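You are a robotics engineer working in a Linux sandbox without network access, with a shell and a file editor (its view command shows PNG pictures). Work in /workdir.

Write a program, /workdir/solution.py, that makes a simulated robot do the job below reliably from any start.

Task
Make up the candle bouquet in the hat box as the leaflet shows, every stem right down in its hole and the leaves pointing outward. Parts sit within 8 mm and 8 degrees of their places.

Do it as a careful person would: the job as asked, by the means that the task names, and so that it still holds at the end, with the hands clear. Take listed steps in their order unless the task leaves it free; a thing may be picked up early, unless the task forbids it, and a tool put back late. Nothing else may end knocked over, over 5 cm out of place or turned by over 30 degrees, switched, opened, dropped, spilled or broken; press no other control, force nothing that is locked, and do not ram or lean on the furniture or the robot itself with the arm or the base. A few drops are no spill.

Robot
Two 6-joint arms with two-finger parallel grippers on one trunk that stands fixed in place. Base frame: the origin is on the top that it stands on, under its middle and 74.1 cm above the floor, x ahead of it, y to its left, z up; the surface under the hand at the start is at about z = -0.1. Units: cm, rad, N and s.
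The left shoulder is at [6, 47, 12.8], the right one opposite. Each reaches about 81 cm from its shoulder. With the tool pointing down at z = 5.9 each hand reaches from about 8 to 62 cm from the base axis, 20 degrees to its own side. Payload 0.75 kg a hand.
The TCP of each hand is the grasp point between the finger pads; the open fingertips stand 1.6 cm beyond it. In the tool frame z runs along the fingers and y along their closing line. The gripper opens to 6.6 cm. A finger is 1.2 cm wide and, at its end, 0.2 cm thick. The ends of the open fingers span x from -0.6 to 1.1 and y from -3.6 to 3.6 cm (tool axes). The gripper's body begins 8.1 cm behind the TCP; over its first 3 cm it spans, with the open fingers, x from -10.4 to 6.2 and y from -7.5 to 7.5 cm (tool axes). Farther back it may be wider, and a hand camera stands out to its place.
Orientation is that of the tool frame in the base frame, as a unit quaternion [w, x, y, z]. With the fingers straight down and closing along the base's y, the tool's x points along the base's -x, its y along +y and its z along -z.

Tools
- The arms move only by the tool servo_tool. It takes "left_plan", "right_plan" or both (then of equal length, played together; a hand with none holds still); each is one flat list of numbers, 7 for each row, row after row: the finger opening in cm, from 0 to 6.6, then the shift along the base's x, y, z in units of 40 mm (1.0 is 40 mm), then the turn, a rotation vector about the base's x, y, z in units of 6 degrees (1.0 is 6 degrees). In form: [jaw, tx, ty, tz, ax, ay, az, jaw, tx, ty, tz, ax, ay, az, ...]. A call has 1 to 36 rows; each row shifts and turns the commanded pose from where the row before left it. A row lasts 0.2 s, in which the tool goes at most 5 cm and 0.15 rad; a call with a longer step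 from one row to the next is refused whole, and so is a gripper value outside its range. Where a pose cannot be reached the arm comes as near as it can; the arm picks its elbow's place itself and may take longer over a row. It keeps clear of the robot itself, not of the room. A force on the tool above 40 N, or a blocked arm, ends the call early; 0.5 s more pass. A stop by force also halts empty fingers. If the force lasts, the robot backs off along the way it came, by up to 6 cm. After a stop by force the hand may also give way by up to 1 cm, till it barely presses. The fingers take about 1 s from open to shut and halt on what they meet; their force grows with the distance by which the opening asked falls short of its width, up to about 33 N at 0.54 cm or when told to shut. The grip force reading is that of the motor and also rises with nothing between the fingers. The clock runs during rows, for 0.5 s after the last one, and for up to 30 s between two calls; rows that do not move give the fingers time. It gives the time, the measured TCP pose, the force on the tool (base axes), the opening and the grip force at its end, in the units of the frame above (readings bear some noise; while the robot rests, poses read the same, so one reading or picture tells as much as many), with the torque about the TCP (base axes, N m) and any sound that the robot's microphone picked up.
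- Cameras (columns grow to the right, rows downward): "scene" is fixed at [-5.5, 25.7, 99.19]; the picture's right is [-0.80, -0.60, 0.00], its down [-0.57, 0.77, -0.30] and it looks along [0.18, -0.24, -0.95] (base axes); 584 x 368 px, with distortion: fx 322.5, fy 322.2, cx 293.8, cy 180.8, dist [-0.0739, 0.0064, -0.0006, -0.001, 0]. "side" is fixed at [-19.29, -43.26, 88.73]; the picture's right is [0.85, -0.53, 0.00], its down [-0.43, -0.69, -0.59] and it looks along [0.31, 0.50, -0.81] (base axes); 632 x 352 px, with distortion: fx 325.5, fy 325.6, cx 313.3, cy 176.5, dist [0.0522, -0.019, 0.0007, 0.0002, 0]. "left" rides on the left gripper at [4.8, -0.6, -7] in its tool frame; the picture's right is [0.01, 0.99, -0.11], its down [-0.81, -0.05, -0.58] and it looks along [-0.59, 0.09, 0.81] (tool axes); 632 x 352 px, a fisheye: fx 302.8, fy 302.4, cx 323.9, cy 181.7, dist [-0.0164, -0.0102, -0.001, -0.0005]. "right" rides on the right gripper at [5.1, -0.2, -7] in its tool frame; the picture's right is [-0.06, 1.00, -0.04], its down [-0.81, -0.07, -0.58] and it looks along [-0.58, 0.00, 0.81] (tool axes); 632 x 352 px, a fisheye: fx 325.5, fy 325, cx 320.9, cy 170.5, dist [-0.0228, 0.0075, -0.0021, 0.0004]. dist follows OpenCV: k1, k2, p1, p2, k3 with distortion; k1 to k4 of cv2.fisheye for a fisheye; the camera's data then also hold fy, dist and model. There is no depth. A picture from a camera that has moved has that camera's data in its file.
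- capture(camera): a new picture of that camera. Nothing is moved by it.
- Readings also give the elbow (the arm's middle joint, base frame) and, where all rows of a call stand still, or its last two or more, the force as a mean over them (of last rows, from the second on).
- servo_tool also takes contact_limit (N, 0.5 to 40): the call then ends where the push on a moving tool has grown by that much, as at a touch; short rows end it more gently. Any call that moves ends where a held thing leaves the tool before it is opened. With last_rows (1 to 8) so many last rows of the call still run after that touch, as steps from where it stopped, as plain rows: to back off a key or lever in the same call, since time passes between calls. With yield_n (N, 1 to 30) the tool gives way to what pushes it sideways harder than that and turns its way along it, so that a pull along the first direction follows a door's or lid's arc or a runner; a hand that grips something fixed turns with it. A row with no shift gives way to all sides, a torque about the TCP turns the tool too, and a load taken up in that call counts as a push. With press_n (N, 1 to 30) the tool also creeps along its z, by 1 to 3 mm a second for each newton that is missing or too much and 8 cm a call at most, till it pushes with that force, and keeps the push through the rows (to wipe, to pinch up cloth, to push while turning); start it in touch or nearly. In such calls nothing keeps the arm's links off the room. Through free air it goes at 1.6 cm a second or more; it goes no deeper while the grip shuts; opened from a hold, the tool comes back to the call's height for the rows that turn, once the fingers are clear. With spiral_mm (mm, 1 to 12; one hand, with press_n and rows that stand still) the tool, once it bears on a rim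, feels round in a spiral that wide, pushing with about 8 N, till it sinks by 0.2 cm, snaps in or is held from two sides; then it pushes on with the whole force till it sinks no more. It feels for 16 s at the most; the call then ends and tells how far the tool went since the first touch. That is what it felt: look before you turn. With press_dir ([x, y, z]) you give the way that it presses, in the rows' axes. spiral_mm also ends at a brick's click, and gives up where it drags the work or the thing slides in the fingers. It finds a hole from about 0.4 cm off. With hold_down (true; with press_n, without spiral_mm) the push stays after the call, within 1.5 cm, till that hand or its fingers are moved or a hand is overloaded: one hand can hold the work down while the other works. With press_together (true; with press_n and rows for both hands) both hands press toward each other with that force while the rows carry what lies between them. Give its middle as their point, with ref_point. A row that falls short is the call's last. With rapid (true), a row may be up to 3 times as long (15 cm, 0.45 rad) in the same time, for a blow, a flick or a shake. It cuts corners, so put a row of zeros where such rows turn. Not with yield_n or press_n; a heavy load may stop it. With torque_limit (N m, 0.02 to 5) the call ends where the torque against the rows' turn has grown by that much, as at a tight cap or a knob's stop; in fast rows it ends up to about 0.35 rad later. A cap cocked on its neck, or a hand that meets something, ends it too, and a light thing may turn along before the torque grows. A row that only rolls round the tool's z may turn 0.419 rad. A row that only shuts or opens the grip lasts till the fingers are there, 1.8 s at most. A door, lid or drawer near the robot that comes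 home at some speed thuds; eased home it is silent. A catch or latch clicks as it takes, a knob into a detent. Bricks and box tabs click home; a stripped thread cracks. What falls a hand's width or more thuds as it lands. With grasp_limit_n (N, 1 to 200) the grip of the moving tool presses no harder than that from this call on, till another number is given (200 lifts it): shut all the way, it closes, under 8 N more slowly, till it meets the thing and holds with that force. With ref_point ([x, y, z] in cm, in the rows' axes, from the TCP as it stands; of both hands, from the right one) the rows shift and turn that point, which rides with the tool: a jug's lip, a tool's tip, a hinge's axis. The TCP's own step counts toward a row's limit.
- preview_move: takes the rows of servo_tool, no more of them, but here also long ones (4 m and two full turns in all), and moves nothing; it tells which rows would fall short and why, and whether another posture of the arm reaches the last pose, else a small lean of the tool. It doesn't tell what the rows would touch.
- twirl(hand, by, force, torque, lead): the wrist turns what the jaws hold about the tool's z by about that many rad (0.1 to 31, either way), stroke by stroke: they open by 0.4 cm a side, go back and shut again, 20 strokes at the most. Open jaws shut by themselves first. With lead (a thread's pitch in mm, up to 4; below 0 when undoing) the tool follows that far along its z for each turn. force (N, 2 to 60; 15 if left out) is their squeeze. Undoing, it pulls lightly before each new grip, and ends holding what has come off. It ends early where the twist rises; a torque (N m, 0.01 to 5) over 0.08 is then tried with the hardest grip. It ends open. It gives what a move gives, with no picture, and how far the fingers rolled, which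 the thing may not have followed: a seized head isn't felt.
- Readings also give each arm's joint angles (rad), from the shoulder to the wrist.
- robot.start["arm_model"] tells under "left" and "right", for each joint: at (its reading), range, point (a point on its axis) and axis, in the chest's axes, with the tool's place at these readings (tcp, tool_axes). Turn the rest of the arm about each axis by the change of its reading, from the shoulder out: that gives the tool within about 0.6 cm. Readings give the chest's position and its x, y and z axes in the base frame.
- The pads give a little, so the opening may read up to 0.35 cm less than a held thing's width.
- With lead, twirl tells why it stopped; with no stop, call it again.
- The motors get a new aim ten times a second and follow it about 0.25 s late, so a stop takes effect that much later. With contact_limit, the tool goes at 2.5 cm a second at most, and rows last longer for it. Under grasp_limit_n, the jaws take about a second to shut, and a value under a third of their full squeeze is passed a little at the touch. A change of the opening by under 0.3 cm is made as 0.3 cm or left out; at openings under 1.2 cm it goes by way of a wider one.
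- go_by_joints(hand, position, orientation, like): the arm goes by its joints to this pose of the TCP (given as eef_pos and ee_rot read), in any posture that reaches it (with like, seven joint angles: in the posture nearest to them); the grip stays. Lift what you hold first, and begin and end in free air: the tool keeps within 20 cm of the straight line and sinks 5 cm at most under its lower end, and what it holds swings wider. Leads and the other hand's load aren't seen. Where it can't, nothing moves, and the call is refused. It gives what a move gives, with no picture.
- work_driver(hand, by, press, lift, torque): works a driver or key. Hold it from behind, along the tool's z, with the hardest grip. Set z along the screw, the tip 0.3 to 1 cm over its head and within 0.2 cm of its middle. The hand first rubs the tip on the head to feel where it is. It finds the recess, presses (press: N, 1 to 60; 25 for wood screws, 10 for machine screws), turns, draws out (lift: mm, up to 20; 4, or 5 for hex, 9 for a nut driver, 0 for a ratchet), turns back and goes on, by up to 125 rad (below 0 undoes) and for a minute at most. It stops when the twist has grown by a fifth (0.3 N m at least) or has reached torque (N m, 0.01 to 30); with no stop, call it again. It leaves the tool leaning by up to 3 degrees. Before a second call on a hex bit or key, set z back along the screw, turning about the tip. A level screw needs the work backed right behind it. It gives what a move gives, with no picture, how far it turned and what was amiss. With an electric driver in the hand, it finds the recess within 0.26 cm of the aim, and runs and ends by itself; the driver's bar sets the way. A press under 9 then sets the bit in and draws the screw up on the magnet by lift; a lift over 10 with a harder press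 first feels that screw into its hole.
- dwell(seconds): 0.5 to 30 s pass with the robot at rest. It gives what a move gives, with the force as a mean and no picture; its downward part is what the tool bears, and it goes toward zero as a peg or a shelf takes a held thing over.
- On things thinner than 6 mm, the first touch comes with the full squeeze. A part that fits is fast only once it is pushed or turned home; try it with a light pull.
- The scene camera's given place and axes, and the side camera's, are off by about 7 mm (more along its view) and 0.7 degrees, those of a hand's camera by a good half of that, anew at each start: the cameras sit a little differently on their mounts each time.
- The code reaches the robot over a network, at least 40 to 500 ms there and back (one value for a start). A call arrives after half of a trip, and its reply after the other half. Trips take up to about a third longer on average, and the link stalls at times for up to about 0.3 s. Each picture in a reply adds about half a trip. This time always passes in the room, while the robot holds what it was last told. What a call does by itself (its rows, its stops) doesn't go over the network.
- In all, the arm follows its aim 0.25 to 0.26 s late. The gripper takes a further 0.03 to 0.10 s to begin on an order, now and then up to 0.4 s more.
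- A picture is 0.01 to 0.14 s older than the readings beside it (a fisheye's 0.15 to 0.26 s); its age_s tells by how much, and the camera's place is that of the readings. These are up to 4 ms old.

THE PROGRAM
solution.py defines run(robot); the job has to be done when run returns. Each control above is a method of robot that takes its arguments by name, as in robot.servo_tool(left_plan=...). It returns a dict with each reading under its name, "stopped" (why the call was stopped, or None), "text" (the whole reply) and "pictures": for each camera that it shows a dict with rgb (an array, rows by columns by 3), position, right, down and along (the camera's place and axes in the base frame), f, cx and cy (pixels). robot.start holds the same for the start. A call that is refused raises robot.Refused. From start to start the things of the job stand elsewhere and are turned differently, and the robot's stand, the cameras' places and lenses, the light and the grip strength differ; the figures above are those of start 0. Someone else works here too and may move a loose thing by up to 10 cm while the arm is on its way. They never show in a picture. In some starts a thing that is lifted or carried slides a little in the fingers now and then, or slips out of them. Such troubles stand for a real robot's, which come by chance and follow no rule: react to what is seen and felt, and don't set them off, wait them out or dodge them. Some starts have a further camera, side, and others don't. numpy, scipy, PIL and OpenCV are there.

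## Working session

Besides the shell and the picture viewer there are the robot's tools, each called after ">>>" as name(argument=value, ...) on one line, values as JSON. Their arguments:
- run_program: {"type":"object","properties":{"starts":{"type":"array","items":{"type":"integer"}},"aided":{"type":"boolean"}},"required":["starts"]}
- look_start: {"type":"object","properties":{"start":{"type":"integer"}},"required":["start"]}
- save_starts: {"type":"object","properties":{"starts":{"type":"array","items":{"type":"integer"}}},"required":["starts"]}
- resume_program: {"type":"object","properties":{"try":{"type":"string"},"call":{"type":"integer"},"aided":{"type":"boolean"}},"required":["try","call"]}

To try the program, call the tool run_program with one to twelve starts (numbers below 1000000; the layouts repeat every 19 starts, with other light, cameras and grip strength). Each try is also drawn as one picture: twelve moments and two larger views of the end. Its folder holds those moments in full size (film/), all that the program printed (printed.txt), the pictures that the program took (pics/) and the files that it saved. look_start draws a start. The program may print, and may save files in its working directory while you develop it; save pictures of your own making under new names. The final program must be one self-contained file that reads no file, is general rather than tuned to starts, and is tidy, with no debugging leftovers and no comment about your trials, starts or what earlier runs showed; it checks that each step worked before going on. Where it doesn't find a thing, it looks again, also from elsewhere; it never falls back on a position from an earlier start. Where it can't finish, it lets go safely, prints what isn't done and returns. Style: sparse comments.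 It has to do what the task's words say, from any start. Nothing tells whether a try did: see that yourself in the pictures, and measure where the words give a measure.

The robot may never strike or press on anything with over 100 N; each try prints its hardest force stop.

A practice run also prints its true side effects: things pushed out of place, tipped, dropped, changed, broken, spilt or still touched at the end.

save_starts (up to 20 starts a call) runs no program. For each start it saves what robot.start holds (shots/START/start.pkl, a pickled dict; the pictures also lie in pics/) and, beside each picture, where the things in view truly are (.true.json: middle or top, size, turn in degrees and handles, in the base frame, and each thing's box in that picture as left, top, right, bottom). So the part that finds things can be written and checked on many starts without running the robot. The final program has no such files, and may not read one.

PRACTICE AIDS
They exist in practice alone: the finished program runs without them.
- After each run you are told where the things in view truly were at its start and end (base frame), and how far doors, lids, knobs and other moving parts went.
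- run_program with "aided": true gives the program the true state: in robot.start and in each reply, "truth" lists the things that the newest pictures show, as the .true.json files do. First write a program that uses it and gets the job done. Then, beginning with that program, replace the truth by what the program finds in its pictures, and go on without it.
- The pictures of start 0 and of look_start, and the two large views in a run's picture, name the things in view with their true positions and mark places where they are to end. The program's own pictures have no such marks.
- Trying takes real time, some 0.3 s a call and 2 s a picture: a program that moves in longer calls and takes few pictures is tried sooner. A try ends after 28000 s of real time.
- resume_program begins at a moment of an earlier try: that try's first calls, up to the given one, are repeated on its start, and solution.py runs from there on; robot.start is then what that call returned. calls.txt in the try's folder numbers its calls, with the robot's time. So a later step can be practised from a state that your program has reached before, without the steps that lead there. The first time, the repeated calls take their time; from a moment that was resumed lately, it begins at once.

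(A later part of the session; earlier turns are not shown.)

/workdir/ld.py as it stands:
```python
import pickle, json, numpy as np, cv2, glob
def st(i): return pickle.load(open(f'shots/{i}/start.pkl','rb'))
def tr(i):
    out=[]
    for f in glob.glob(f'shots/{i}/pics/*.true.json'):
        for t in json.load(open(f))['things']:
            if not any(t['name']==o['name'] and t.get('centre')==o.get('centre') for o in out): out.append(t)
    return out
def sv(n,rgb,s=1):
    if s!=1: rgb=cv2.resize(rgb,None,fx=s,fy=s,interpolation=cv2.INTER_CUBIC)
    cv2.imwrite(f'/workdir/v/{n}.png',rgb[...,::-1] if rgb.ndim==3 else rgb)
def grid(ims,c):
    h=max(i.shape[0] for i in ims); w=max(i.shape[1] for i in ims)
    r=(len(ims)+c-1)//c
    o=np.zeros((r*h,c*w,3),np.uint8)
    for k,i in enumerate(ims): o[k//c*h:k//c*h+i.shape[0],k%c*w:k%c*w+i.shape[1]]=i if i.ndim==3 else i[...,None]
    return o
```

View /workdir/v/a.png

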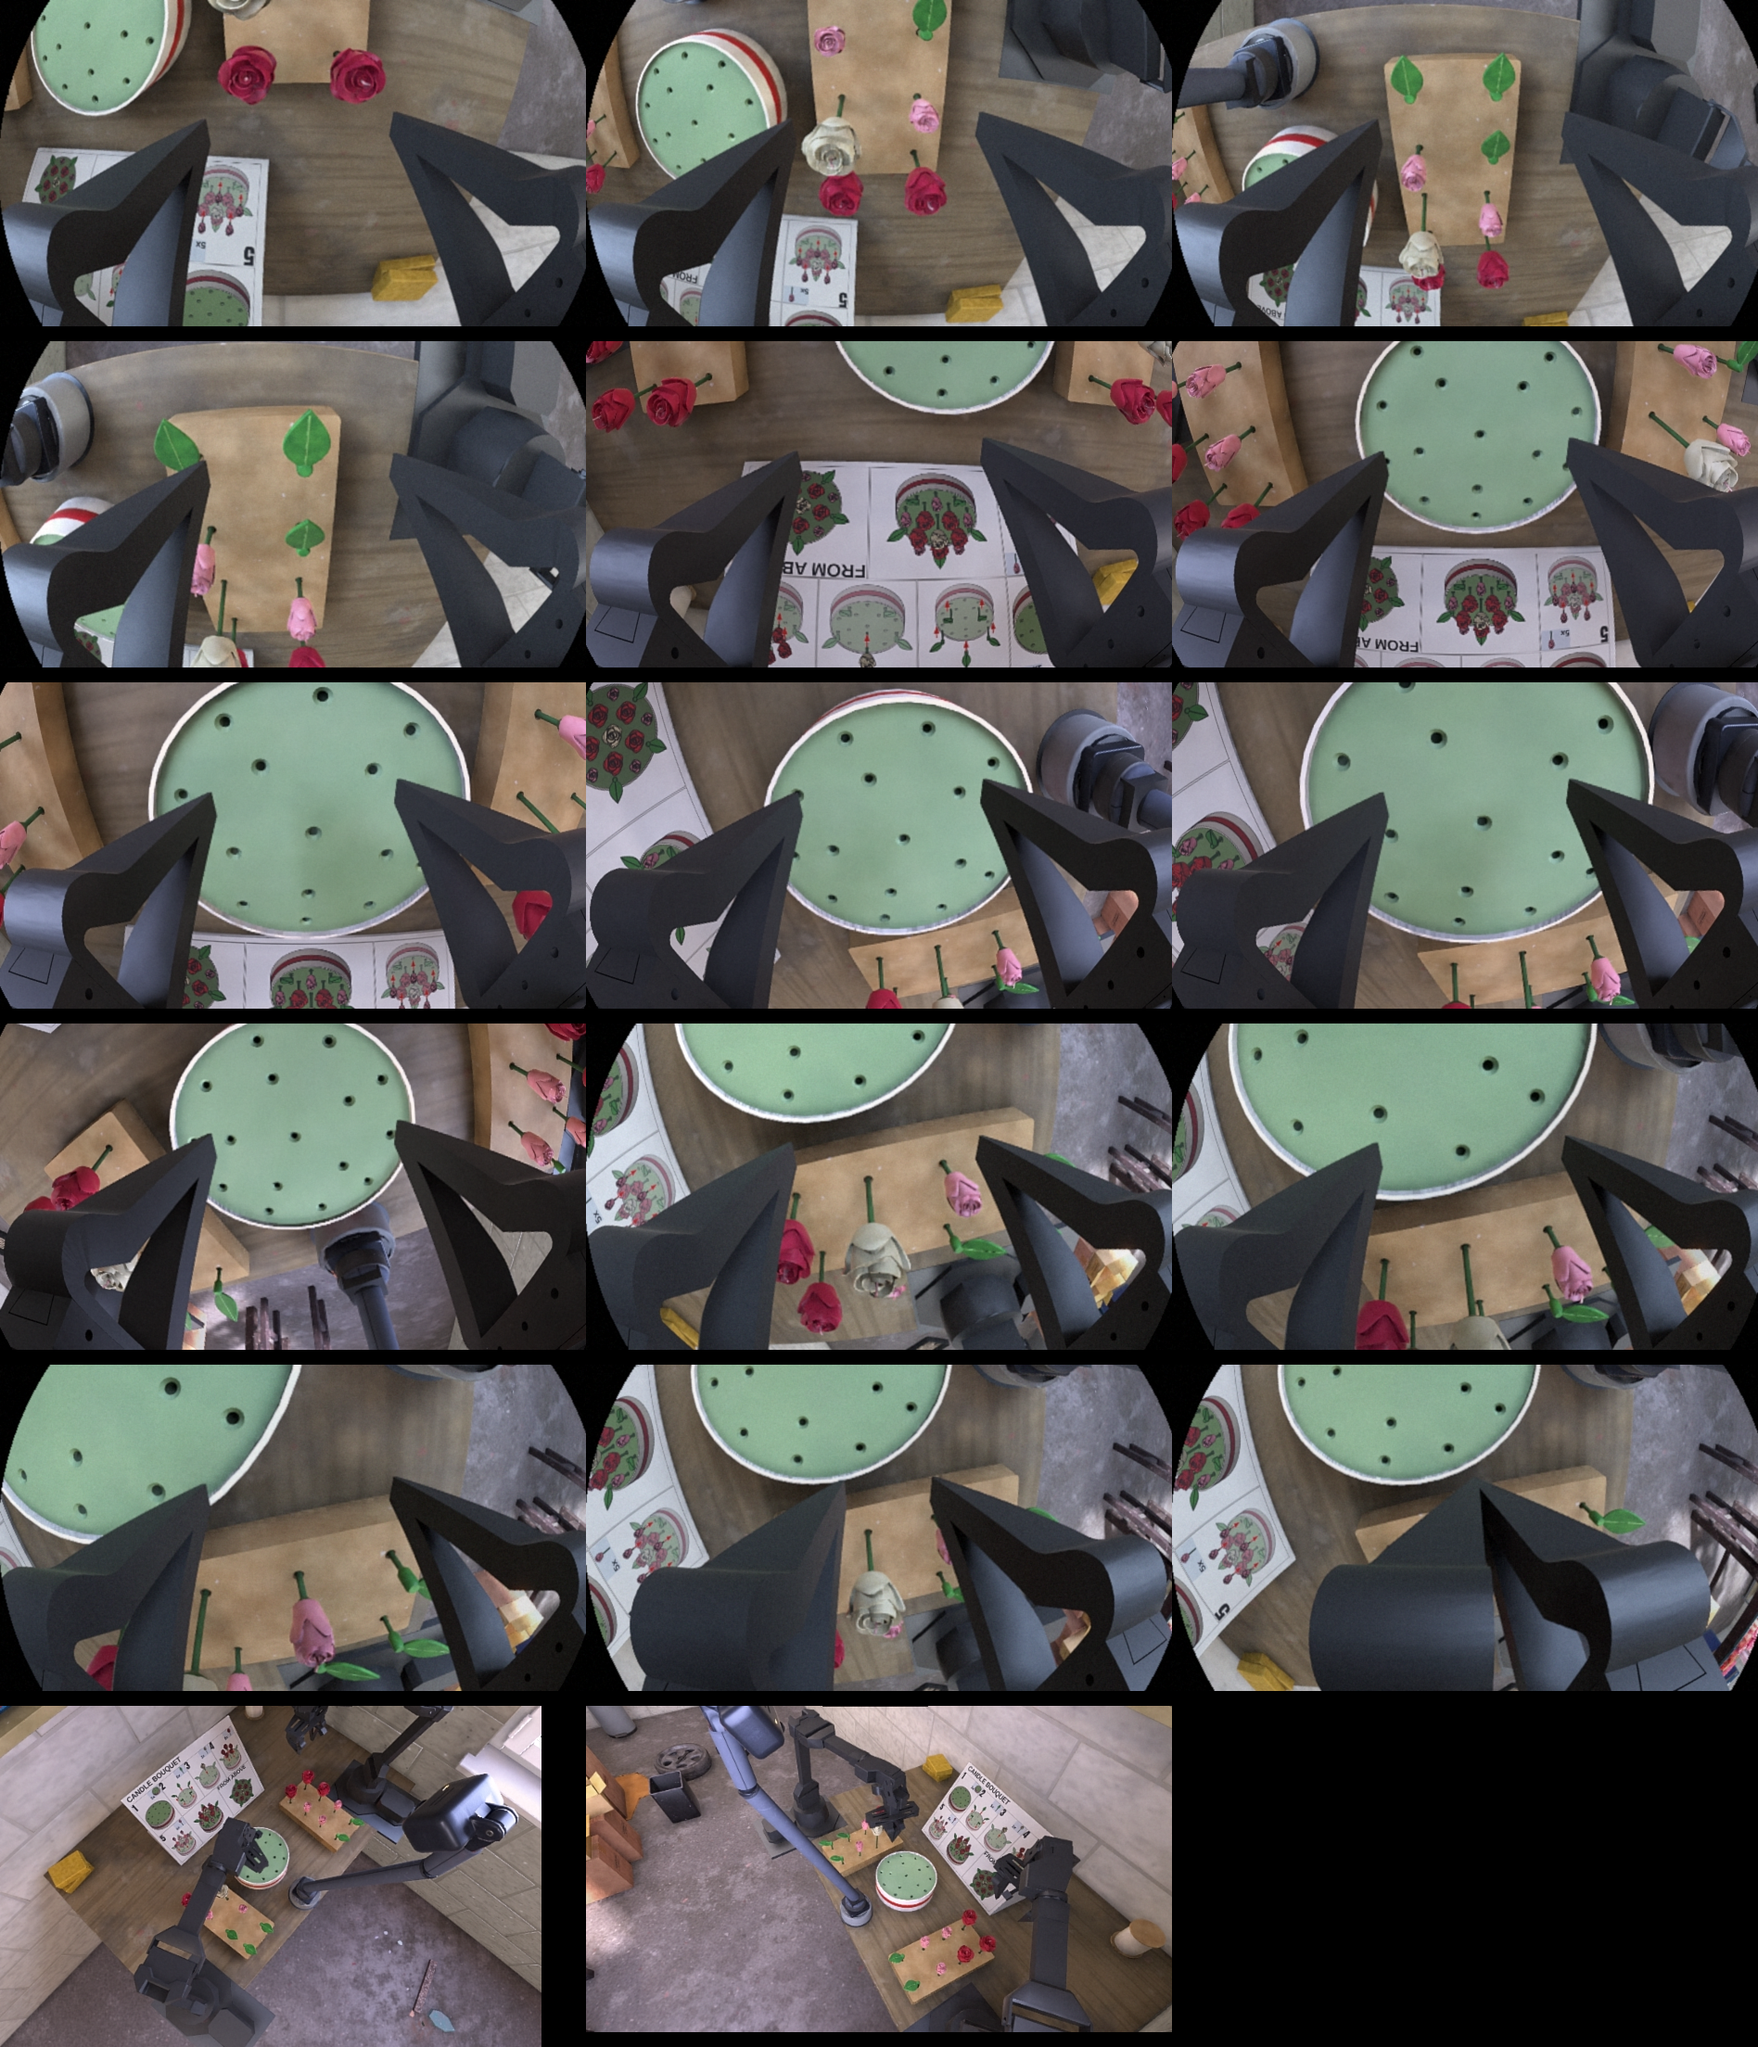

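```bash
cd /workdir; python3 -c "
from ld import *
L=pickle.load(open('runs/003_start0/log.pkl','rb'))
ims=[r['pictures'][c]['rgb'] for c,r in L if c!='move']
def cr(i,x,y,w=140): return ims[i][y:y+w,x:x+w]
sv('a',grid([cr(12,390,190),cr(12,290,210),cr(3,260,40),cr(10,250,165),cr(11,380,205),cr(12,150,0)],3),3)
for c,r in L:
    for t in r.get('truth',[]):
        if t['foot_top_z'][1]>13.8 or t['name'] not in ('wax leaf','stem rose','stem rosebud','hat box'): print(c,t)
"
```

```text
(no output)
```

View /workdir/v/a.png

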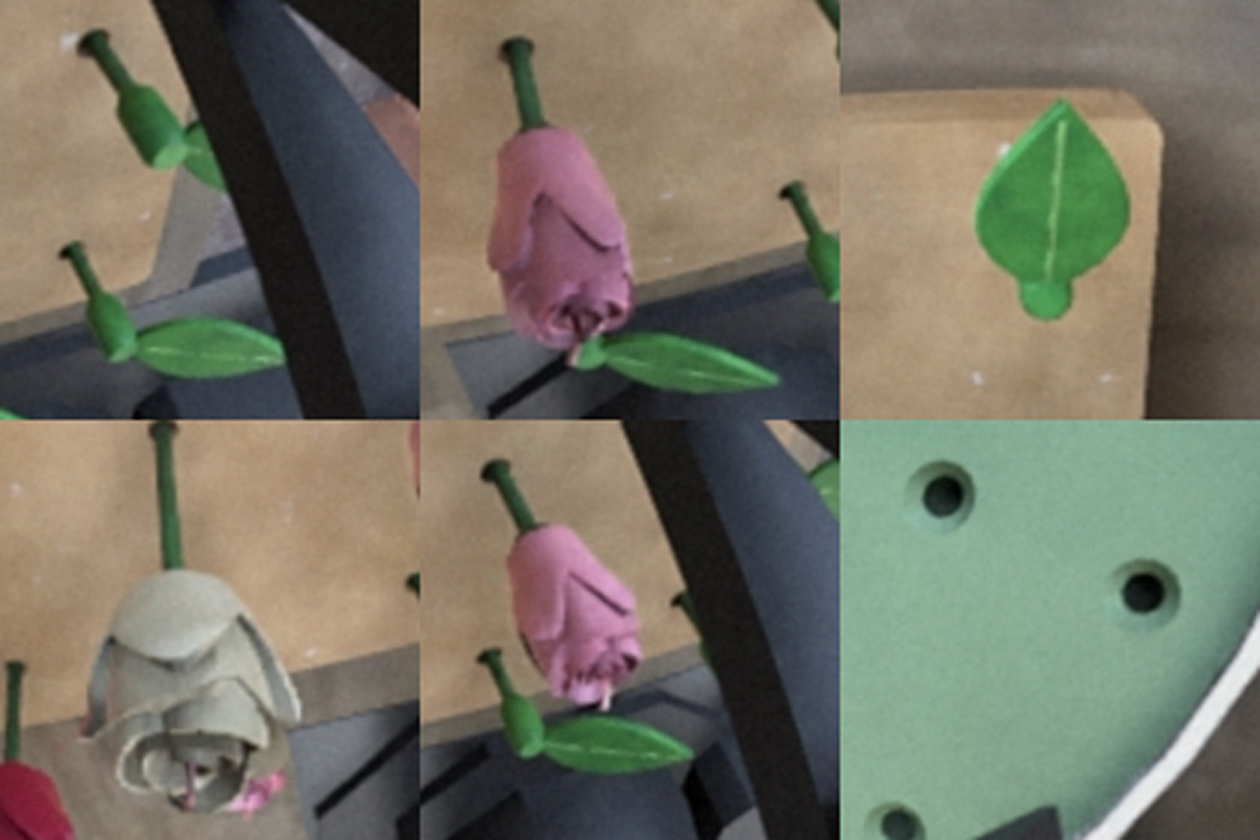

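```bash
cd /workdir; cat > cam0.py <<'E'
import numpy as np, cv2
from scipy.spatial.transform import Rotation as Rot
class View:
    def __init__(s,p):
        s.rgb=np.ascontiguousarray(p['rgb']); s.p=np.array(p['position'],float)
        s.R=Rot.from_matrix(np.array([p['right'],p['down'],p['along']],float).T).as_matrix()
        s.f=np.array([p['f'],p.get('fy',p['f'])]); s.c=np.array([p['cx'],p['cy']]); s.d=np.array(p.get('dist',np.zeros(5)),float); s.fish=p.get('model')=='fisheye'
    def px(s,Q):
        d=s.d
        if s.fish:
            r=np.hypot(Q[...,0],Q[...,1])+1e-12; t=np.arctan2(r,Q[...,2]); t2=t*t
            u=Q[...,:2]*(t*(1+t2*(d[0]+t2*(d[1]+t2*(d[2]+t2*d[3]))))/r)[...,None]
        else:
            x=Q[...,0]/Q[...,2]; y=Q[...,1]/Q[...,2]; r2=x*x+y*y; k=1+r2*(d[0]+r2*(d[1]+r2*d[4]))
            u=np.stack([x*k+2*d[2]*x*y+d[3]*(r2+2*x*x),y*k+d[2]*(r2+2*y*y)+2*d[3]*x*y],-1)
        return u*s.f+s.c
    def project(s,P): return s.px((np.asarray(P,float)-s.p)@s.R)
    def cray(s,uv):
        uv=np.asarray(uv,float); u=(uv-s.c)/s.f; d=s.d
        if s.fish:
            r=np.linalg.norm(u,axis=-1)+1e-12; t=r.copy()
            for _ in range(8):
                t2=t*t; t=r/(1+t2*(d[0]+t2*(d[1]+t2*(d[2]+t2*d[3]))))
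            return np.concatenate([u*(np.sin(t)/r)[...,None],np.cos(t)[...,None]],-1)
        q=np.concatenate([u,np.ones(u.shape[:-1]+(1,))],-1)
        for _ in range(10): q[...,:2]+=(uv-s.px(q))/s.f
        return q/np.linalg.norm(q,axis=-1,keepdims=True)
    def ray(s,uv): return s.cray(uv)@s.R.T
    def at(s,uv,z):
        r=s.ray(uv); return s.p+r*((z-s.p[2])/r[...,2])[...,None]
E
cat > t1.py <<'E'
from ld import *; from cam0 import *
from scipy import ndimage as ni
from scipy.optimize import least_squares
L=pickle.load(open('runs/003_start0/log.pkl','rb'))
V=[(c,View(r['pictures'][c])) for c,r in L if c!='move']
def holes(v):
    im=cv2.GaussianBlur(v.rgb.astype(np.float32),(0,0),0.7)
    r,g,b=im[...,0],im[...,1],im[...,2]
    m=(g>1.12*r)&(g>1.05*b)&(g>90)&(b>0.6*g)
    lab,n=ni.label(m); k=np.argmax(np.bincount(lab.ravel())[1:])+1
    m=ni.binary_erosion(ni.binary_fill_holes(lab==k),iterations=2)
    bg=cv2.medianBlur(v.rgb[...,1].copy(),31).astype(np.float32)
    d=(1-g/(bg+1))*m
    lab,n=ni.label(d>0.25); out=[]
    for k in range(1,n+1):
        w=d*(lab==k)
        if w.max()<.35: continue
        w=np.clip(w-0.5*w.max(),0,0.15); out.append(ni.center_of_mass(w)[::-1])
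    return np.array(out)
def pat(r1,r2,r3):
    P=[[0,0]]
    for r,o in((r1,0),(r2,0),(r3,36)):
        for k in range(5): a=np.radians(-5+o+72*k); P.append([r*np.cos(a),r*np.sin(a)])
    return np.c_[np.array(P)+[19.3,.1],np.full(16,6.2)]
obs=[]
for i,(c,v) in enumerate(V[:-2]):
    h=holes(v)
    if len(h)<6: continue
    W=v.at(h,6.2); P=pat(5.2,8.4,8)
    best=None
    for w in W:
        for p in P:
            t=p-w
            if np.linalg.norm(t)>3: continue
            D=np.linalg.norm((W+t)[:,None]-P,axis=2); sc=np.minimum(D.min(1),1).sum()
            if best is None or sc<best[0]: best=(sc,D.argmin(1),D.min(1)<1.2)
    obs.append((i,c,v,h[best[2]],best[1][best[2]]))
def res(x):
    P=pat(x[0],8.4,x[1]); o=[]
    for k,(i,c,v,h,idx) in enumerate(obs):
        e=x[2+6*k:8+6*k]; R=Rot.from_rotvec(e[3:]).as_matrix()@v.R
        o.append((v.px((P[idx]-v.p-e[:3])@R)-h).ravel())
    return np.concatenate(o)
s=least_squares(res,np.r_[5.2,8,np.zeros(6*len(obs))],loss='soft_l1',f_scale=.5)
print(s.x[:2],np.std(s.fun))
for k,(i,c,v,h,idx) in enumerate(obs):
    e=s.x[2+6*k:8+6*k]; print(i,c,len(h),v.p,e[:3].round(2),np.degrees(e[3:]).round(2),'cam',np.degrees(v.R.T@e[3:]).round(2))
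for i in (1,15,12):
    v=View(st(i)['pictures']['scene']); b=[t for t in tr(i) if t['name']=='hat box'][0]
    W=v.at(holes(v),b['foot_top_z'][1]-.4); print(len(W),W.mean(0),b['centre'],np.sort(np.linalg.norm(W-W.mean(0),axis=1)).round(2))
E
python3 t1.py
```

```text
[5.26977686 8.20932413] 0.1583087902137773
0 left 6 [20.55 21.15 30.85] [-0.39 -0.53  0.92] [-3.53  1.    0.61] cam [ 1.1  -2.59 -2.44]
1 left 12 [ 9.   21.34 31.42] [-0.9  -0.47  1.08] [-2.72  1.9   0.83] cam [ 2.   -1.79 -2.11]
5 right 13 [ 8.82 -0.27 27.42] [ 0.58 -0.44  1.41] [-1.37  0.08  0.78] cam [ 0.02 -0.65 -1.44]
6 right 13 [ 8.77 -0.28 20.08] [ 0.18 -0.34  1.45] [-1.12  0.14  0.76] cam [ 0.1  -0.47 -1.27]
7 right 13 [ 18.41 -11.63  23.57] [ 0.25 -0.16  1.29] [-1.36  0.18 -0.27] cam [ 1.35 -0.3   0.2 ]
8 right 10 [18.26 -7.98 18.91] [ 0.43 -0.5   1.49] [-1.48  0.34  0.83] cam [ 1.55  0.45 -0.63]
9 right 15 [30.12 -3.1  26.74] [ 0.35 -0.18  1.31] [-1.15  0.08  0.5 ] cam [0.41 1.16 0.27]
11 left 7 [18.    1.83 19.6 ] [-0.18 -0.12  1.04] [-2.79  2.22  1.41] cam [3.24 2.05 0.11]
12 left 6 [11.82  3.97 17.68] [-0.15 -0.29  0.81] [-2.63  2.63  1.78] cam [3.19 2.6  0.18]
13 left 8 [17.81  2.25 27.12] [-0.28  0.05  1.06] [-3.18  2.55  0.61] cam [3.61 1.73 0.98]
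14 left 8 [17.89  2.21 27.02] [-0.3  -0.09  0.95] [-2.89  2.26  0.67] cam [3.28 1.6  0.77]
14 [18.63955373  4.07552045  6.2       ] [18.9, 4.3, 3.2] [0.61 4.52 4.83 5.28 5.56 5.81 7.48 7.72 7.73 7.96 8.11 8.41 8.83 9.11]
16 [21.35311484  2.67265091  5.8       ] [21.4, 3.4, 2.8] [0.06 5.08 5.13 5.16 5.16 5.17 8.01 8.03 8.07 8.08 8.13 8.21 8.22 8.25
 8.25 8.28]
2 [17.11039145 -0.32300315  5.6       ] [17.1, 4.5, 2.6] [6.6 6.6]
```

```bash
cd /workdir; cat > t2.py <<'E'
from ld import *; from cam0 import *
np.set_printoptions(suppress=True,precision=3,linewidth=200)
L=pickle.load(open('runs/003_start0/log.pkl','rb'))
s=st(0)
def fk(m,q,full=False):
    R=np.eye(3); t=np.zeros(3); pts=[];ax=[]
    for j in (0,1,3,4,5,6):
        a=np.array(m['axis'][j]); a/=np.linalg.norm(a); p=np.array(m['point'][j])
        pts.append(R@p+t); ax.append(R@a)
        Rj=Rot.from_rotvec(a*(q[j]-m['at'][j])).as_matrix()
        t=t+R@(p-Rj@p); R=R@Rj
    if full: return np.array(pts),np.array(ax)
    return R@m['tcp']+t, R@np.array(m['tool_axes']).T
for i in (0,1,2):
  for h in ('left','right'):
    m=st(i)['arm_model'][h]
    print(h,np.hstack(fk(m,np.zeros(7),True)) if i==0 else '',fk(m,np.zeros(7))[0],fk(m,np.zeros(7))[1].ravel())
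for c,r in L[:40:3]:
    if c=='move':
        for h in ('left','right'):
            p,R=fk(s['arm_model'][h],r[h+'_joint angles']); print(p+s['chest position']-r[h+'_eef_pos'],end=' ')
        print(r['chest position'])
last=None
for c,r in L:
    if c=='move': last=r
    elif c in('left','right'):
        v=View(r['pictures'][c]); q=last[c+'_ee_rot']; R=Rot.from_quat([*q[1:],q[0]]).as_matrix()
        print(c,R.T@(v.p-last[c+'_eef_pos']),np.degrees(Rot.from_matrix(R.T@v.R).as_rotvec()),r['pictures'][c]['age_s'])
E
python3 t2.py
```

```text
left [[ 6.    47.    -4.8    0.     0.    -1.   ]
 [ 6.    47.     0.     0.     1.     0.   ]
 [11.95  47.001 30.005  0.     1.    -0.   ]
 [11.95  46.997 50.014 -0.     0.    -1.   ]
 [11.954 46.994 60.011  0.     1.     0.   ]
 [11.956 47.003 70.483 -0.    -0.    -1.   ]] [11.95  47.    79.983] [ 1.     0.001 -0.001 -0.001  1.     0.     0.001 -0.     1.   ]
right [[  6.    -47.     -4.8     0.      0.      1.   ]
 [  6.    -47.      0.     -0.      1.      0.   ]
 [ 11.956 -47.002  30.007  -0.      1.     -0.   ]
 [ 11.957 -46.995  50.005  -0.      0.      1.   ]
 [ 11.962 -47.001  59.999   0.      1.      0.   ]
 [ 11.956 -47.001  70.47    0.      0.      1.   ]] [ 11.953 -46.998  79.972] [ 1.    -0.001 -0.001  0.001  1.     0.     0.001 -0.     1.   ]
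left  [11.919 47.    79.985] [ 1.     0.001 -0.001 -0.001  1.     0.     0.001 -0.     1.   ]
right  [ 11.935 -47.     79.977] [ 1.    -0.001 -0.001  0.001  1.    -0.     0.001  0.     1.   ]
left  [11.932 47.003 79.968] [ 1.     0.001 -0.001 -0.001  1.     0.     0.001 -0.     1.   ]
right  [ 11.947 -47.004  79.981] [ 1.    -0.001 -0.001  0.001  1.    -0.     0.001 -0.     1.   ]
[0.013 0.038 0.035] [-0.013  0.044  0.021] [-0.0, -0.0, 12.79]
[ 0.035 -0.036  0.028] [-0.013  0.044  0.021] [-0.0, -0.0, 12.79]
[0.025 0.006 0.033] [-0.049  0.028 -0.015] [-0.0, -0.0, 12.79]
[0.025 0.006 0.033] [ 0.018 -0.003  0.038] [-0.0, -0.0, 12.79]
[0.025 0.006 0.033] [ 0.038 -0.001  0.005] [-0.0, -0.0, 12.79]
[-0.031 -0.039  0.002] [-0.032  0.012 -0.05 ] [-0.0, -0.0, 12.79]
[ 0.031 -0.002  0.018] [-0.032  0.012 -0.05 ] [-0.0, -0.0, 12.79]
[-0.008 -0.031 -0.009] [-0.032  0.012 -0.05 ] [-0.0, -0.0, 12.79]
left [ 4.826 -0.569 -7.038] [-32.937 -23.347  88.114] 0.178
left [ 4.885 -0.622 -7.076] [-32.888 -23.316  88.081] 0.182
left [ 4.858 -0.629 -7.066] [-32.8   -23.363  88.2  ] 0.163
left [ 4.759 -0.576 -6.984] [-32.926 -23.272  88.021] 0.167
right [ 5.245 -0.216 -6.983] [-29.068 -27.509  91.163] 0.179
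right [ 5.228 -0.269 -6.983] [-29.128 -27.395  91.093] 0.194
right [ 5.186 -0.303 -6.922] [-29.022 -27.476  90.992] 0.175
right [ 5.24  -0.308 -6.989] [-29.152 -27.433  90.892] 0.192
right [ 5.185 -0.252 -6.967] [-29.12  -27.515  90.992] 0.173
right [ 5.215 -0.278 -6.981] [-28.994 -27.614  90.97 ] 0.181
left [ 4.812 -0.635 -7.027] [-32.891 -23.282  88.022] 0.168
left [ 4.799 -0.608 -6.991] [-32.887 -23.296  88.089] 0.158
left [ 4.762 -0.56  -7.025] [-32.963 -23.414  88.059] 0.162
left [ 4.81  -0.645 -7.021] [-32.883 -23.436  88.022] 0.179
left [ 4.787 -0.602 -7.041] [-32.903 -23.43   88.035] 0.169
```

```bash
cd /workdir; cat > kin0.py <<'E'
import numpy as np, pickle, time
from scipy.spatial.transform import Rotation as Rot
DOWN=np.diag([-1.,1,-1])
def rz(a): c,s=np.cos(a),np.sin(a); return np.array([[c,-s,0],[s,c,0],[0,0,1.]])
def ry(a): c,s=np.cos(a),np.sin(a); return np.array([[c,0,s],[0,1,0],[-s,0,c]])
def wrap(a): return (a+np.pi)%(2*np.pi)-np.pi
SH={'left':np.array([6,47,12.79]),'right':np.array([6,-47,12.79])}
UP=np.array([5.955,0,30.]); FORE=30.; HAND=19.98
def fk(h,q):
    R=rz(q[0])@ry(q[1]); p=SH[h]+R@UP; R=R@ry(q[2]); p=p+FORE*R[:,2]
    R=R@rz(q[3])@ry(q[4])@rz(q[5]); return p+HAND*R[:,2],R
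def ik(h,p,R):
    w=p-HAND*R[:,2]-SH[h]; q0=np.arctan2(w[1],w[0]); d=np.linalg.norm(w); u=np.linalg.norm(UP); b=np.arctan2(UP[0],UP[2])
    q1=np.arccos(w[2]/d)-np.arccos(np.clip((u*u+d*d-FORE**2)/(2*u*d),-1,1))-b
    q2=np.arccos(np.clip((d*d-u*u-FORE**2)/(2*u*FORE),-1,1))+b
    M=(rz(q0)@ry(q1+q2)).T@R
    return np.array([q0,q1,q2,np.arctan2(M[1,2],M[0,2]),np.arccos(M[2,2]),np.arctan2(M[2,1],-M[2,0])])
def jac(h,q):
    p,R=fk(h,q); return np.array([(fk(h,q+1e-5*e)[0]-p)/1e-5 for e in np.eye(6)]).T
def joints(h,r):
    q=np.delete(r[h+'_joint angles'],2)*([-1,1,1,-1,1,-1] if h=='left' else 1)
    J=jac(h,q); e=np.array(r[h+'_eef_pos'])-fk(h,q)[0]
    return q+J.T@np.linalg.solve(J@J.T+100*np.eye(3),e)
E
cat > m.py <<'E'
LOG=[]
def run(robot):
    rng=np.random.default_rng(int(robot.start['left_eef_pos'][0]*100))
    C={h:(np.array(robot.start[h+'_eef_pos']),DOWN) for h in SH}
    JAW={h:6.6 for h in SH}
    def move(h,p,R,jaw=None,step=3,rest=2,tag='move'):
        if jaw is not None: JAW[h]=jaw
        p0,R0=C[h]; p=np.array(p,float)
        qa,qb=ik(h,p0,R0),ik(h,p,R)
        n=int(max(1,np.ceil(np.linalg.norm(p-p0)/step),np.ceil(np.abs(qa-qb).max()/.14)))
        while 1:
            rows=[]; Rp=R0
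            for k in range(1,n+1):
                Rk=fk(h,qa+(qb-qa)*k/n)[1]; rows.append([JAW[h],*((p-p0)/n/4),*(np.degrees(Rot.from_matrix(Rk@Rp.T).as_rotvec())/6)]); Rp=Rk
            if max(np.linalg.norm(r[4:]) for r in rows)<1.4: break
            n+=1
        rows+=[[JAW[h],0,0,0,0,0,0]]*rest
        for k in range(0,len(rows),36):
            r=robot.servo_tool(**{h+'_plan':[float(v) for x in rows[k:k+36] for v in x]})
            if r['stopped'] or len(r['text'].split('\n'))>20: print(h,p,r['stopped'],r['text'].split('\n')[17:])
        C[h]=(p,R)
        LOG.append((tag,h,C[h],r))
        return r
    def cap(c,tag='cap'):
        r=robot.capture(camera=c); LOG.append((tag,c,dict(JAW),r)); return r
    box=np.array([t for t in robot.start['truth'] if t['name']=='hat box'][0]['centre'])
    for h,s in(('left',1),('right',-1)):
        move(h,[*C[h][0][:2],28],DOWN); move(h,[33,s*40,28],DOWN)
    cap('scene','scene')
    for h,s in(('left',1),('right',-1)):
        base=-s*1.25
        move(h,[18,s*18,25],rz(base)@DOWN)
        move(h,[box[0],box[1]+s*4,25],rz(base)@DOWN)
        for k in range(22):
            a=base+(-2.6+5.2*k/21 if k%2 else rng.uniform(-1.3,1.3)-1.3+2.6*k/21)
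            z=rng.uniform(14,25); d=rng.uniform(1,6)
            p=np.array([box[0]-d*np.cos(a)+rng.uniform(-2,2),box[1]-d*np.sin(a)+rng.uniform(-2,2),z]); p[0]=max(p[0],14)
            move(h,p,Rot.from_rotvec([*rng.normal(0,.05,2),0]).as_matrix()@rz(a)@DOWN,jaw=[6.6,6.6,4.2,1.0,2.4,0][k%6]); cap(h)
        P=np.array([box[0],box[1],22]); R=rz(base)@DOWN
        move(h,P,R,jaw=6.6)
        q=ik(h,P,R)
        for k in range(30):
            dq=rng.normal(0,1,6)*[.01,.01,.015,.02,.02,.02]*rng.choice([.3,1,2])
            move(h,*fk(h,q+dq),tag='fr')
        move(h,[box[0],box[1],25],R)
        its=np.array([t['centre'] for t in robot.start['truth'] if t['name']!='hat box' and t['centre'][1]*s>0])
        c=(its.max(0)+its.min(0))/2
        for dx,dy,z,a in [(0,-4,25,0),(0,3,25,0),(0,8,24,0),(8,8,23,0),(8,0,22,0),(-8,0,22,0),(-8,6,22,0),(-8,0,22,-1.57),(0,0,24,-1.57),(8,0,24,-1.57),(8,0,24,1.57),(-4,0,24,1.57)]:
            move(h,[c[0]+dx,c[1]+s*dy,z],rz(s*(-1.57+a))@DOWN); cap(h,'rack')
        P=np.array([c[0],c[1],24]); move(h,P,R); q=ik(h,P,R)
        for k in range(20):
            dq=rng.normal(0,1,6)*[.01,.01,.015,.02,.02,.02]*rng.choice([.3,1,2])
            move(h,*fk(h,q+dq),tag='fr')
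        move(h,[33,s*40,28],DOWN)
    pickle.dump(LOG,open('log.pkl','wb'))
E
cat kin0.py m.py > solution.py; python3 -c "
from kin0 import *; from ld import *
for i in (0,1,2):
  for h in SH:
    r=st(i); q=joints(h,r); p,R=fk(h,q); print(q,p-r[h+'_eef_pos'],ik(h,p,R)-q, np.abs(R.T-r['arm_model'][h]['tool_axes']).max())
"
```

```text
[-8.70064887e-01  9.26987657e-02  1.41513776e+00  4.85501831e-04
  1.64827766e+00 -8.69000000e-01] [-0.00099825 -0.00261537 -0.0003792 ] [ 1.11022302e-16  8.32667268e-17  4.44089210e-16  1.11130723e-17
 -4.44089210e-16  2.22044605e-16] 0.0006928373594413135
[8.99865221e-01 2.79207363e-01 1.15917128e+00 1.48326742e-03
 1.71902459e+00 8.99000000e-01] [-0.00199556  0.00169223  0.00051462] [ 0.00000000e+00  3.88578059e-16 -4.44089210e-16 -1.08420217e-17
  0.00000000e+00  1.11022302e-16] 0.0008906827695530587
[-5.22817569e-01  8.81411767e-02  1.42423380e+00  6.15680362e-04
  1.64050997e+00 -5.22000000e-01] [-0.00370254 -0.00140277  0.00226248] [ 0.00000000e+00 -8.32667268e-17  0.00000000e+00 -4.55364912e-18
  0.00000000e+00  1.11022302e-16] 0.0008488950561375663
[ 0.00226347 -0.07219969  1.62841028 -0.0028426   1.5954028  -0.003     ] [ 2.01551931e-03 -7.88740621e-04  5.80929263e-05] [ 1.38777878e-16 -1.52655666e-16  4.44089210e-16  1.30104261e-18
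 -4.44089210e-16  1.40512602e-16] 0.0008858269434984366
[-8.60213895e-01  3.48636782e-02  1.27863605e+00 -1.15106735e-04
  1.83780910e+00 -8.59000000e-01] [-0.00018088  0.00112348 -0.00084592] [-1.11022302e-16 -5.82867088e-16  8.88178420e-16 -7.06086665e-18
 -4.44089210e-16  0.00000000e+00] 0.0015671151446479843
[9.51564017e-01 5.76476247e-01 6.95487385e-01 2.15656034e-04
 1.88409387e+00 9.49000000e-01] [-1.73255802e-03 -4.35157793e-03 -1.77213862e-05] [-1.11022302e-16 -2.22044605e-16  3.33066907e-16  4.54822811e-17
 -2.22044605e-16  0.00000000e+00] 0.0010788974197447404
```

>>> run_program(starts=[0,1,9], aided=true)

```text
start 0: the program ran to its end; ended at 334 s after 253 calls; force stops 0; side effects: none; picture: runs/004_start0/film.png
truly, at the start (base frame, cm): hat box middle [19.3, 0.1, 3.3], turned -95.0 degrees; wax leaf middle [2.5, 25.4, 5.0], turned -180.0 degrees; wax leaf middle [2.5, 17.4, 5.0], turned -180.0 degrees; wax leaf middle [9.5, 25.5, 5.0], turned -180.0 degrees; wax leaf middle [0.7, -21.7, 5.0], turned 175.0 degrees; wax leaf middle [0.0, -29.7, 5.0], turned 175.0 degrees; stem rosebud middle [11.6, 17.4, 5.9], turned 60.0 degrees; stem rosebud middle [18.6, 25.4, 6.0], turned 101.0 degrees; stem rosebud middle [9.7, -22.4, 6.0], turned -169.0 degrees; stem rosebud middle [8.9, -30.4, 5.9], turned -143.0 degrees; stem rosebud middle [16.7, -23.2, 6.0], turned -63.0 degrees; stem rose middle [23.9, -23.7, 7.0], turned 86.0 degrees; stem rose middle [25.6, 25.7, 7.1], turned 143.0 degrees; stem rose middle [25.5, 17.6, 7.1], turned -164.0 degrees; stem rose middle [15.9, -31.1, 7.0], turned -111.0 degrees; stem rose middle [22.9, -31.9, 7.0], turned -58.0 degrees
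truly, at the end (base frame, cm): hat box middle [19.3, 0.1, 3.3], turned -95.0 degrees; wax leaf middle [2.5, 25.4, 5.0], turned -180.0 degrees; wax leaf middle [2.5, 17.4, 5.0], turned -180.0 degrees; wax leaf middle [9.5, 25.5, 5.0], turned -180.0 degrees; wax leaf middle [0.7, -21.7, 5.0], turned 175.0 degrees; wax leaf middle [0.0, -29.7, 5.0], turned 175.0 degrees; stem rosebud middle [11.6, 17.4, 5.9], turned 60.0 degrees; stem rosebud middle [18.6, 25.4, 6.0], turned 101.0 degrees; stem rosebud middle [9.7, -22.4, 6.0], turned -169.0 degrees; stem rosebud middle [8.9, -30.4, 5.9], turned -143.0 degrees; stem rosebud middle [16.7, -23.2, 6.0], turned -63.0 degrees; stem rose middle [23.9, -23.7, 7.0], turned 86.0 degrees; stem rose middle [25.6, 25.7, 7.1], turned 143.0 degrees; stem rose middle [25.5, 17.6, 7.1], turned -164.0 degrees; stem rose middle [15.9, -31.1, 7.0], turned -111.0 degrees; stem rose middle [22.9, -31.9, 7.0], turned -58.0 degrees
, 0.0, 1.0]]', 'stops so far: 1']
right [ 12.59083922 -28.14126976  23.97346404] None ['right_joint angles: [1.351, -0.34, 0.0, 1.892, -0.04, 1.644, 0.021]', 'right_elbow: [5.0, -51.32, 43.11]', "right joints allow a turn about the tool's z of: [2.967, -2.967]", 'chest position: [-0.0, -0.0, 12.79]', 'chest axes: [[1.0, 0.0, 0.0], [0.0, 1.0, 0.0], [0.0, 0.0, 1.0]]', 'stops so far: 1']
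right [ 12.33807072 -26.83698254  25.11404754] None ['right_joint angles: [1.346, -0.335, 0.0, 1.845, -0.007, 1.649, -0.112]', 'right_elbow: [4.98, -51.2, 43.11]', "right joints allow a turn about the tool's z of: [3.142, -2.793]", 'chest position: [-0.0, -0.0, 12.79]', 'chest axes: [[1.0, 0.0, 0.0], [0.0, 1.0, 0.0], [0.0, 0.0, 1.0]]', 'stops so far: 1']
right [ 11.73122924 -26.5294709   24.15013919] None ['right_joint angles: [1.344, -0.323, 0.0, 1.848, 0.023, 1.642, -0.054]', 'right_elbow: [5.09, -50.8, 43.08]', "right joints allow a turn about the tool's z of: [2.967, -2.967]", 'chest position: [-0.0, -0.0, 12.79]', 'chest axes: [[1.0, 0.0, 0.0], [0.0, 1.0, 0.0], [0.0, 0.0, 1.0]]', 'stops so far: 1']
right [ 12.16244557 -26.86477387  23.69437747] None ['right_joint angles: [1.339, -0.311, 0.0, 1.855, 0.014, 1.648, -0.094]', 'right_elbow: [5.19, -50.41, 43.2]', "right joints allow a turn about the tool's z of: [3.142, -2.967]", 'chest position: [-0.0, -0.0, 12.79]', 'chest axes: [[1.0, 0.0, 0.0], [0.0, 1.0, 0.0], [0.0, 0.0, 1.0]]', 'stops so far: 1']
right [ 12.02685316 -25.53601254  23.22799828] None ['right_joint angles: [1.342, -0.284, 0.0, 1.855, 0.021, 1.614, -0.024]', 'right_elbow: [5.42, -49.7, 43.31]', "right joints allow a turn about the tool's z of: [2.967, -2.967]", 'chest position: [-0.0, -0.0, 12.79]', 'chest axes: [[1.0, 0.0, 0.0], [0.0, 1.0, 0.0], [0.0, 0.0, 1.0]]', 'stops so far: 1']
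right [ 12.9300352  -26.09592415  23.58567378] None ['right_joint angles: [1.333, -0.286, 0.0, 1.855, -0.009, 1.62, -0.086]', 'right_elbow: [5.42, -49.7, 43.31]', "right joints allow a turn about the tool's z of: [3.142, -2.967]", 'chest position: [-0.0, -0.0, 12.79]', 'chest axes: [[1.0, 0.0, 0.0], [0.0, 1.0, 0.0], [0.0, 0.0, 1.0]]', 'stops so far: 1']
right [ 33. -40.  28.] None ['right_joint angles: [0.398, -0.201, 0.0, 1.625, 0.024, 1.758, 0.265]', 'right_elbow: [5.91, -47.09, 43.4]', "right joints allow a turn about the tool's z of: [2.793, -3.316]", 'chest position: [-0.0, -0.0, 12.79]', 'chest axes: [[1.0, 0.0, 0.0], [0.0, 1.0, 0.0], [0.0, 0.0, 1.0]]', 'stops so far: 1']

start 1: the program ran to its end; ended at 379 s after 253 calls; force stops 0; side effects: none; picture: runs/004_start1/film.png
truly, at the start (base frame, cm): hat box middle [18.9, 4.3, 3.2], turned -84.0 degrees; wax leaf middle [1.5, 29.6, 4.8], turned -175.0 degrees; wax leaf middle [2.1, 21.6, 4.8], turned -175.0 degrees; wax leaf middle [8.5, 30.1, 4.8], turned -175.0 degrees; wax leaf middle [0.3, -25.2, 4.8], turned -166.0 degrees; wax leaf middle [2.2, -33.0, 4.8], turned -166.0 degrees; stem rosebud middle [11.3, 22.4, 5.8], turned 99.0 degrees; stem rosebud middle [17.6, 31.0, 5.8], turned 135.0 degrees; stem rosebud middle [9.1, -23.0, 5.8], turned -175.0 degrees; stem rosebud middle [11.1, -30.9, 5.8], turned -61.0 degrees; stem rosebud middle [16.0, -21.4, 5.8], turned -44.0 degrees; stem rose middle [18.3, 23.0, 6.9], turned 76.0 degrees; stem rose middle [24.5, 31.6, 6.9], turned 157.0 degrees; stem rose middle [25.4, 23.4, 6.9], turned -126.0 degrees; stem rose middle [17.7, -29.3, 6.9], turned -94.0 degrees; stem rose middle [24.7, -27.5, 6.9], turned -44.0 degrees
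truly, at the end (base frame, cm): hat box middle [18.9, 4.3, 3.2], turned -84.0 degrees; wax leaf middle [1.5, 29.6, 4.8], turned -175.0 degrees; wax leaf middle [2.1, 21.6, 4.8], turned -175.0 degrees; wax leaf middle [8.5, 30.1, 4.8], turned -175.0 degrees; wax leaf middle [0.3, -25.2, 4.8], turned -166.0 degrees; wax leaf middle [2.2, -33.0, 4.8], turned -166.0 degrees; stem rosebud middle [11.3, 22.4, 5.8], turned 99.0 degrees; stem rosebud middle [17.6, 31.0, 5.8], turned 135.0 degrees; stem rosebud middle [9.1, -23.0, 5.8], turned -175.0 degrees; stem rosebud middle [11.1, -30.9, 5.8], turned -61.0 degrees; stem rosebud middle [16.0, -21.4, 5.8], turned -44.0 degrees; stem rose middle [18.3, 23.0, 6.9], turned 76.0 degrees; stem rose middle [24.5, 31.6, 6.9], turned 157.0 degrees; stem rose middle [25.4, 23.4, 6.9], turned -126.0 degrees; stem rose middle [17.7, -29.3, 6.9], turned -94.0 degrees; stem rose middle [24.7, -27.5, 6.9], turned -44.0 degrees
], [0.0, 0.0, 1.0]]', 'hardest press of base, trunk or arm so far: 66 N', 'stops so far: 2']
right [ 11.28172298 -28.33262661  24.45473889] None ['right_joint angles: [1.351, -0.295, 0.0, 1.937, 0.063, 1.566, 0.267]', 'right_elbow: [5.32, -49.9, 43.2]', "right joints allow a turn about the tool's z of: [2.793, -3.316]", 'chest position: [-0.0, 0.01, 12.8]', 'chest axes: [[1.0, 0.0, 0.0], [0.0, 1.0, 0.0], [0.0, 0.0, 1.0]]', 'hardest press of base, trunk or arm so far: 66 N', 'stops so far: 2']
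right [ 12.13897276 -26.80583215  25.51675651] None ['right_joint angles: [1.342, -0.293, 0.0, 1.902, 0.063, 1.541, 0.286]', 'right_elbow: [5.32, -49.9, 43.2]', "right joints allow a turn about the tool's z of: [2.618, -3.316]", 'chest position: [-0.0, 0.01, 12.8]', 'chest axes: [[1.0, 0.0, 0.0], [0.0, 1.0, 0.0], [0.0, 0.0, 1.0]]', 'hardest press of base, trunk or arm so far: 66 N', 'stops so far: 2']
right [ 11.71490161 -27.27611183  23.62538047] None ['right_joint angles: [1.34, -0.291, 0.0, 1.936, 0.073, 1.527, 0.284]', 'right_elbow: [5.3, -49.8, 43.19]', "right joints allow a turn about the tool's z of: [2.618, -3.316]", 'chest position: [-0.0, 0.01, 12.8]', 'chest axes: [[1.0, 0.0, 0.0], [0.0, 1.0, 0.0], [0.0, 0.0, 1.0]]', 'hardest press of base, trunk or arm so far: 66 N', 'stops so far: 2']
right [ 12.66317026 -27.11612268  24.25256394] None ['right_joint angles: [1.333, -0.284, 0.0, 1.923, 0.049, 1.536, 0.3]', 'right_elbow: [5.39, -49.6, 43.31]', "right joints allow a turn about the tool's z of: [2.618, -3.316]", 'chest position: [-0.0, 0.01, 12.8]', 'chest axes: [[1.0, 0.0, 0.0], [0.0, 1.0, 0.0], [0.0, 0.0, 1.0]]', 'hardest press of base, trunk or arm so far: 66 N', 'stops so far: 2']
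right [ 12.38070529 -27.10339754  23.89825516] None ['right_joint angles: [1.332, -0.283, 0.0, 1.923, 0.058, 1.536, 0.298]', 'right_elbow: [5.39, -49.6, 43.31]', "right joints allow a turn about the tool's z of: [2.618, -3.316]", 'chest position: [-0.0, 0.01, 12.8]', 'chest axes: [[1.0, 0.0, 0.0], [0.0, 1.0, 0.0], [0.0, 0.0, 1.0]]', 'hardest press of base, trunk or arm so far: 66 N', 'stops so far: 2']
right [ 33. -40.  28.] None ['right_joint angles: [0.443, -0.222, 0.0, 1.737, 0.056, 1.639, 0.663]', 'right_elbow: [5.32, -47.31, 43.39]', "right joints allow a turn about the tool's z of: [2.269, -3.665]", 'chest position: [-0.0, 0.01, 12.8]', 'chest axes: [[1.0, 0.0, 0.0], [0.0, 1.0, 0.0], [0.0, 0.0, 1.0]]', 'hardest press of base, trunk or arm so far: 66 N', 'stops so far: 2']

start 9: the program ran to its end; ended at 418 s after 253 calls; force stops 0; side effects: none; picture: runs/004_start9/film.png
truly, at the start (base frame, cm): hat box middle [16.2, -4.6, 2.4], turned -97.0 degrees; wax leaf middle [1.1, 26.1, 4.1], turned -179.0 degrees; wax leaf middle [1.2, 18.1, 4.1], turned -179.0 degrees; wax leaf middle [8.1, 26.2, 4.1], turned -179.0 degrees; wax leaf middle [-0.6, -21.5, 4.1], turned 178.0 degrees; wax leaf middle [-0.9, -29.5, 4.1], turned 178.0 degrees; stem rosebud middle [10.4, 18.3, 5.0], turned 86.0 degrees; stem rosebud middle [17.2, 26.2, 5.0], turned 144.0 degrees; stem rosebud middle [8.4, -21.8, 5.0], turned 159.0 degrees; stem rosebud middle [8.1, -29.7, 5.0], turned -113.0 degrees; stem rosebud middle [15.4, -22.0, 5.0], turned -60.0 degrees; stem rose middle [17.2, 18.3, 6.1], turned 91.0 degrees; stem rose middle [24.3, 26.4, 6.1], turned 144.0 degrees; stem rose middle [24.2, 18.4, 6.1], turned -163.0 degrees; stem rose middle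 [15.1, -29.9, 6.1], turned -113.0 degrees; stem rose middle [22.2, -30.2, 6.1], turned -60.0 degrees
truly, at the end (base frame, cm): hat box middle [16.2, -4.6, 2.4], turned -97.0 degrees; wax leaf middle [1.1, 26.1, 4.1], turned -179.0 degrees; wax leaf middle [1.2, 18.1, 4.1], turned -179.0 degrees; wax leaf middle [8.1, 26.2, 4.1], turned -179.0 degrees; wax leaf middle [-0.6, -21.5, 4.1], turned 178.0 degrees; wax leaf middle [-0.9, -29.5, 4.1], turned 178.0 degrees; stem rosebud middle [10.4, 18.3, 5.0], turned 86.0 degrees; stem rosebud middle [17.2, 26.2, 5.0], turned 144.0 degrees; stem rosebud middle [8.4, -21.8, 5.0], turned 159.0 degrees; stem rosebud middle [8.1, -29.7, 5.0], turned -113.0 degrees; stem rosebud middle [15.4, -22.0, 5.0], turned -60.0 degrees; stem rose middle [17.2, 18.3, 6.1], turned 91.0 degrees; stem rose middle [24.3, 26.4, 6.1], turned 144.0 degrees; stem rose middle [24.2, 18.4, 6.1], turned -163.0 degrees; stem rose middle [15.1, -29.9, 6.1], turned -113.0 degrees; stem rose middle [22.2, -30.2, 6.1], turned -60.0 degrees
0, 1.0, 0.0], [0.0, 0.0, 1.0]]', 'hardest press of base, trunk or arm so far: 59 N', 'stops so far: 1']
right [ 11.21041873 -26.15154585  24.17241443] None ['right_joint angles: [1.365, -0.361, 0.0, 1.888, 0.007, 1.632, 0.173]', 'right_elbow: [5.0, -51.9, 42.99]', "right joints allow a turn about the tool's z of: [2.793, -3.142]", 'chest position: [0.0, 0.0, 12.8]', 'chest axes: [[1.0, 0.0, 0.0], [0.0, 1.0, 0.0], [0.0, 0.0, 1.0]]', 'hardest press of base, trunk or arm so far: 59 N', 'stops so far: 1']
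right [ 10.45083268 -24.03988001  26.38702574] None ['right_joint angles: [1.393, -0.361, 0.0, 1.824, 0.019, 1.595, 0.094]', 'right_elbow: [5.11, -52.01, 42.99]', "right joints allow a turn about the tool's z of: [2.967, -3.142]", 'chest position: [0.0, 0.0, 12.8]', 'chest axes: [[1.0, 0.0, 0.0], [0.0, 1.0, 0.0], [0.0, 0.0, 1.0]]', 'hardest press of base, trunk or arm so far: 59 N', 'stops so far: 1']
right [ 11.12138639 -25.51311301  25.26766805] None ['right_joint angles: [1.4, -0.367, 0.0, 1.85, -0.035, 1.611, 0.141]', 'right_elbow: [5.09, -52.11, 42.9]', "right joints allow a turn about the tool's z of: [2.793, -3.142]", 'chest position: [0.0, 0.0, 12.8]', 'chest axes: [[1.0, 0.0, 0.0], [0.0, 1.0, 0.0], [0.0, 0.0, 1.0]]', 'hardest press of base, trunk or arm so far: 59 N', 'stops so far: 1']
right [ 10.95273805 -25.66703604  24.66454809] None ['right_joint angles: [1.388, -0.349, 0.0, 1.845, -0.009, 1.662, 0.096]', 'right_elbow: [5.1, -51.62, 43.0]', "right joints allow a turn about the tool's z of: [2.967, -3.142]", 'chest position: [0.0, 0.0, 12.8]', 'chest axes: [[1.0, 0.0, 0.0], [0.0, 1.0, 0.0], [0.0, 0.0, 1.0]]', 'hardest press of base, trunk or arm so far: 59 N', 'stops so far: 1']
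right [ 10.55405302 -26.27764049  24.72731486] None ['right_joint angles: [1.393, -0.349, 0.0, 1.845, 0.0, 1.679, 0.126]', 'right_elbow: [5.19, -51.61, 43.0]', "right joints allow a turn about the tool's z of: [2.793, -3.142]", 'chest position: [0.0, 0.0, 12.8]', 'chest axes: [[1.0, 0.0, 0.0], [0.0, 1.0, 0.0], [0.0, 0.0, 1.0]]', 'hardest press of base, trunk or arm so far: 59 N', 'stops so far: 1']
right [ 33. -40.  28.] None ['right_joint angles: [0.361, -0.225, 0.0, 1.613, 0.012, 1.761, 0.358]', 'right_elbow: [5.19, -47.3, 43.39]', "right joints allow a turn about the tool's z of: [2.618, -3.316]", 'chest position: [0.0, 0.0, 12.8]', 'chest axes: [[1.0, 0.0, 0.0], [0.0, 1.0, 0.0], [0.0, 0.0, 1.0]]', 'hardest press of base, trunk or arm so far: 59 N', 'stops so far: 1']
```

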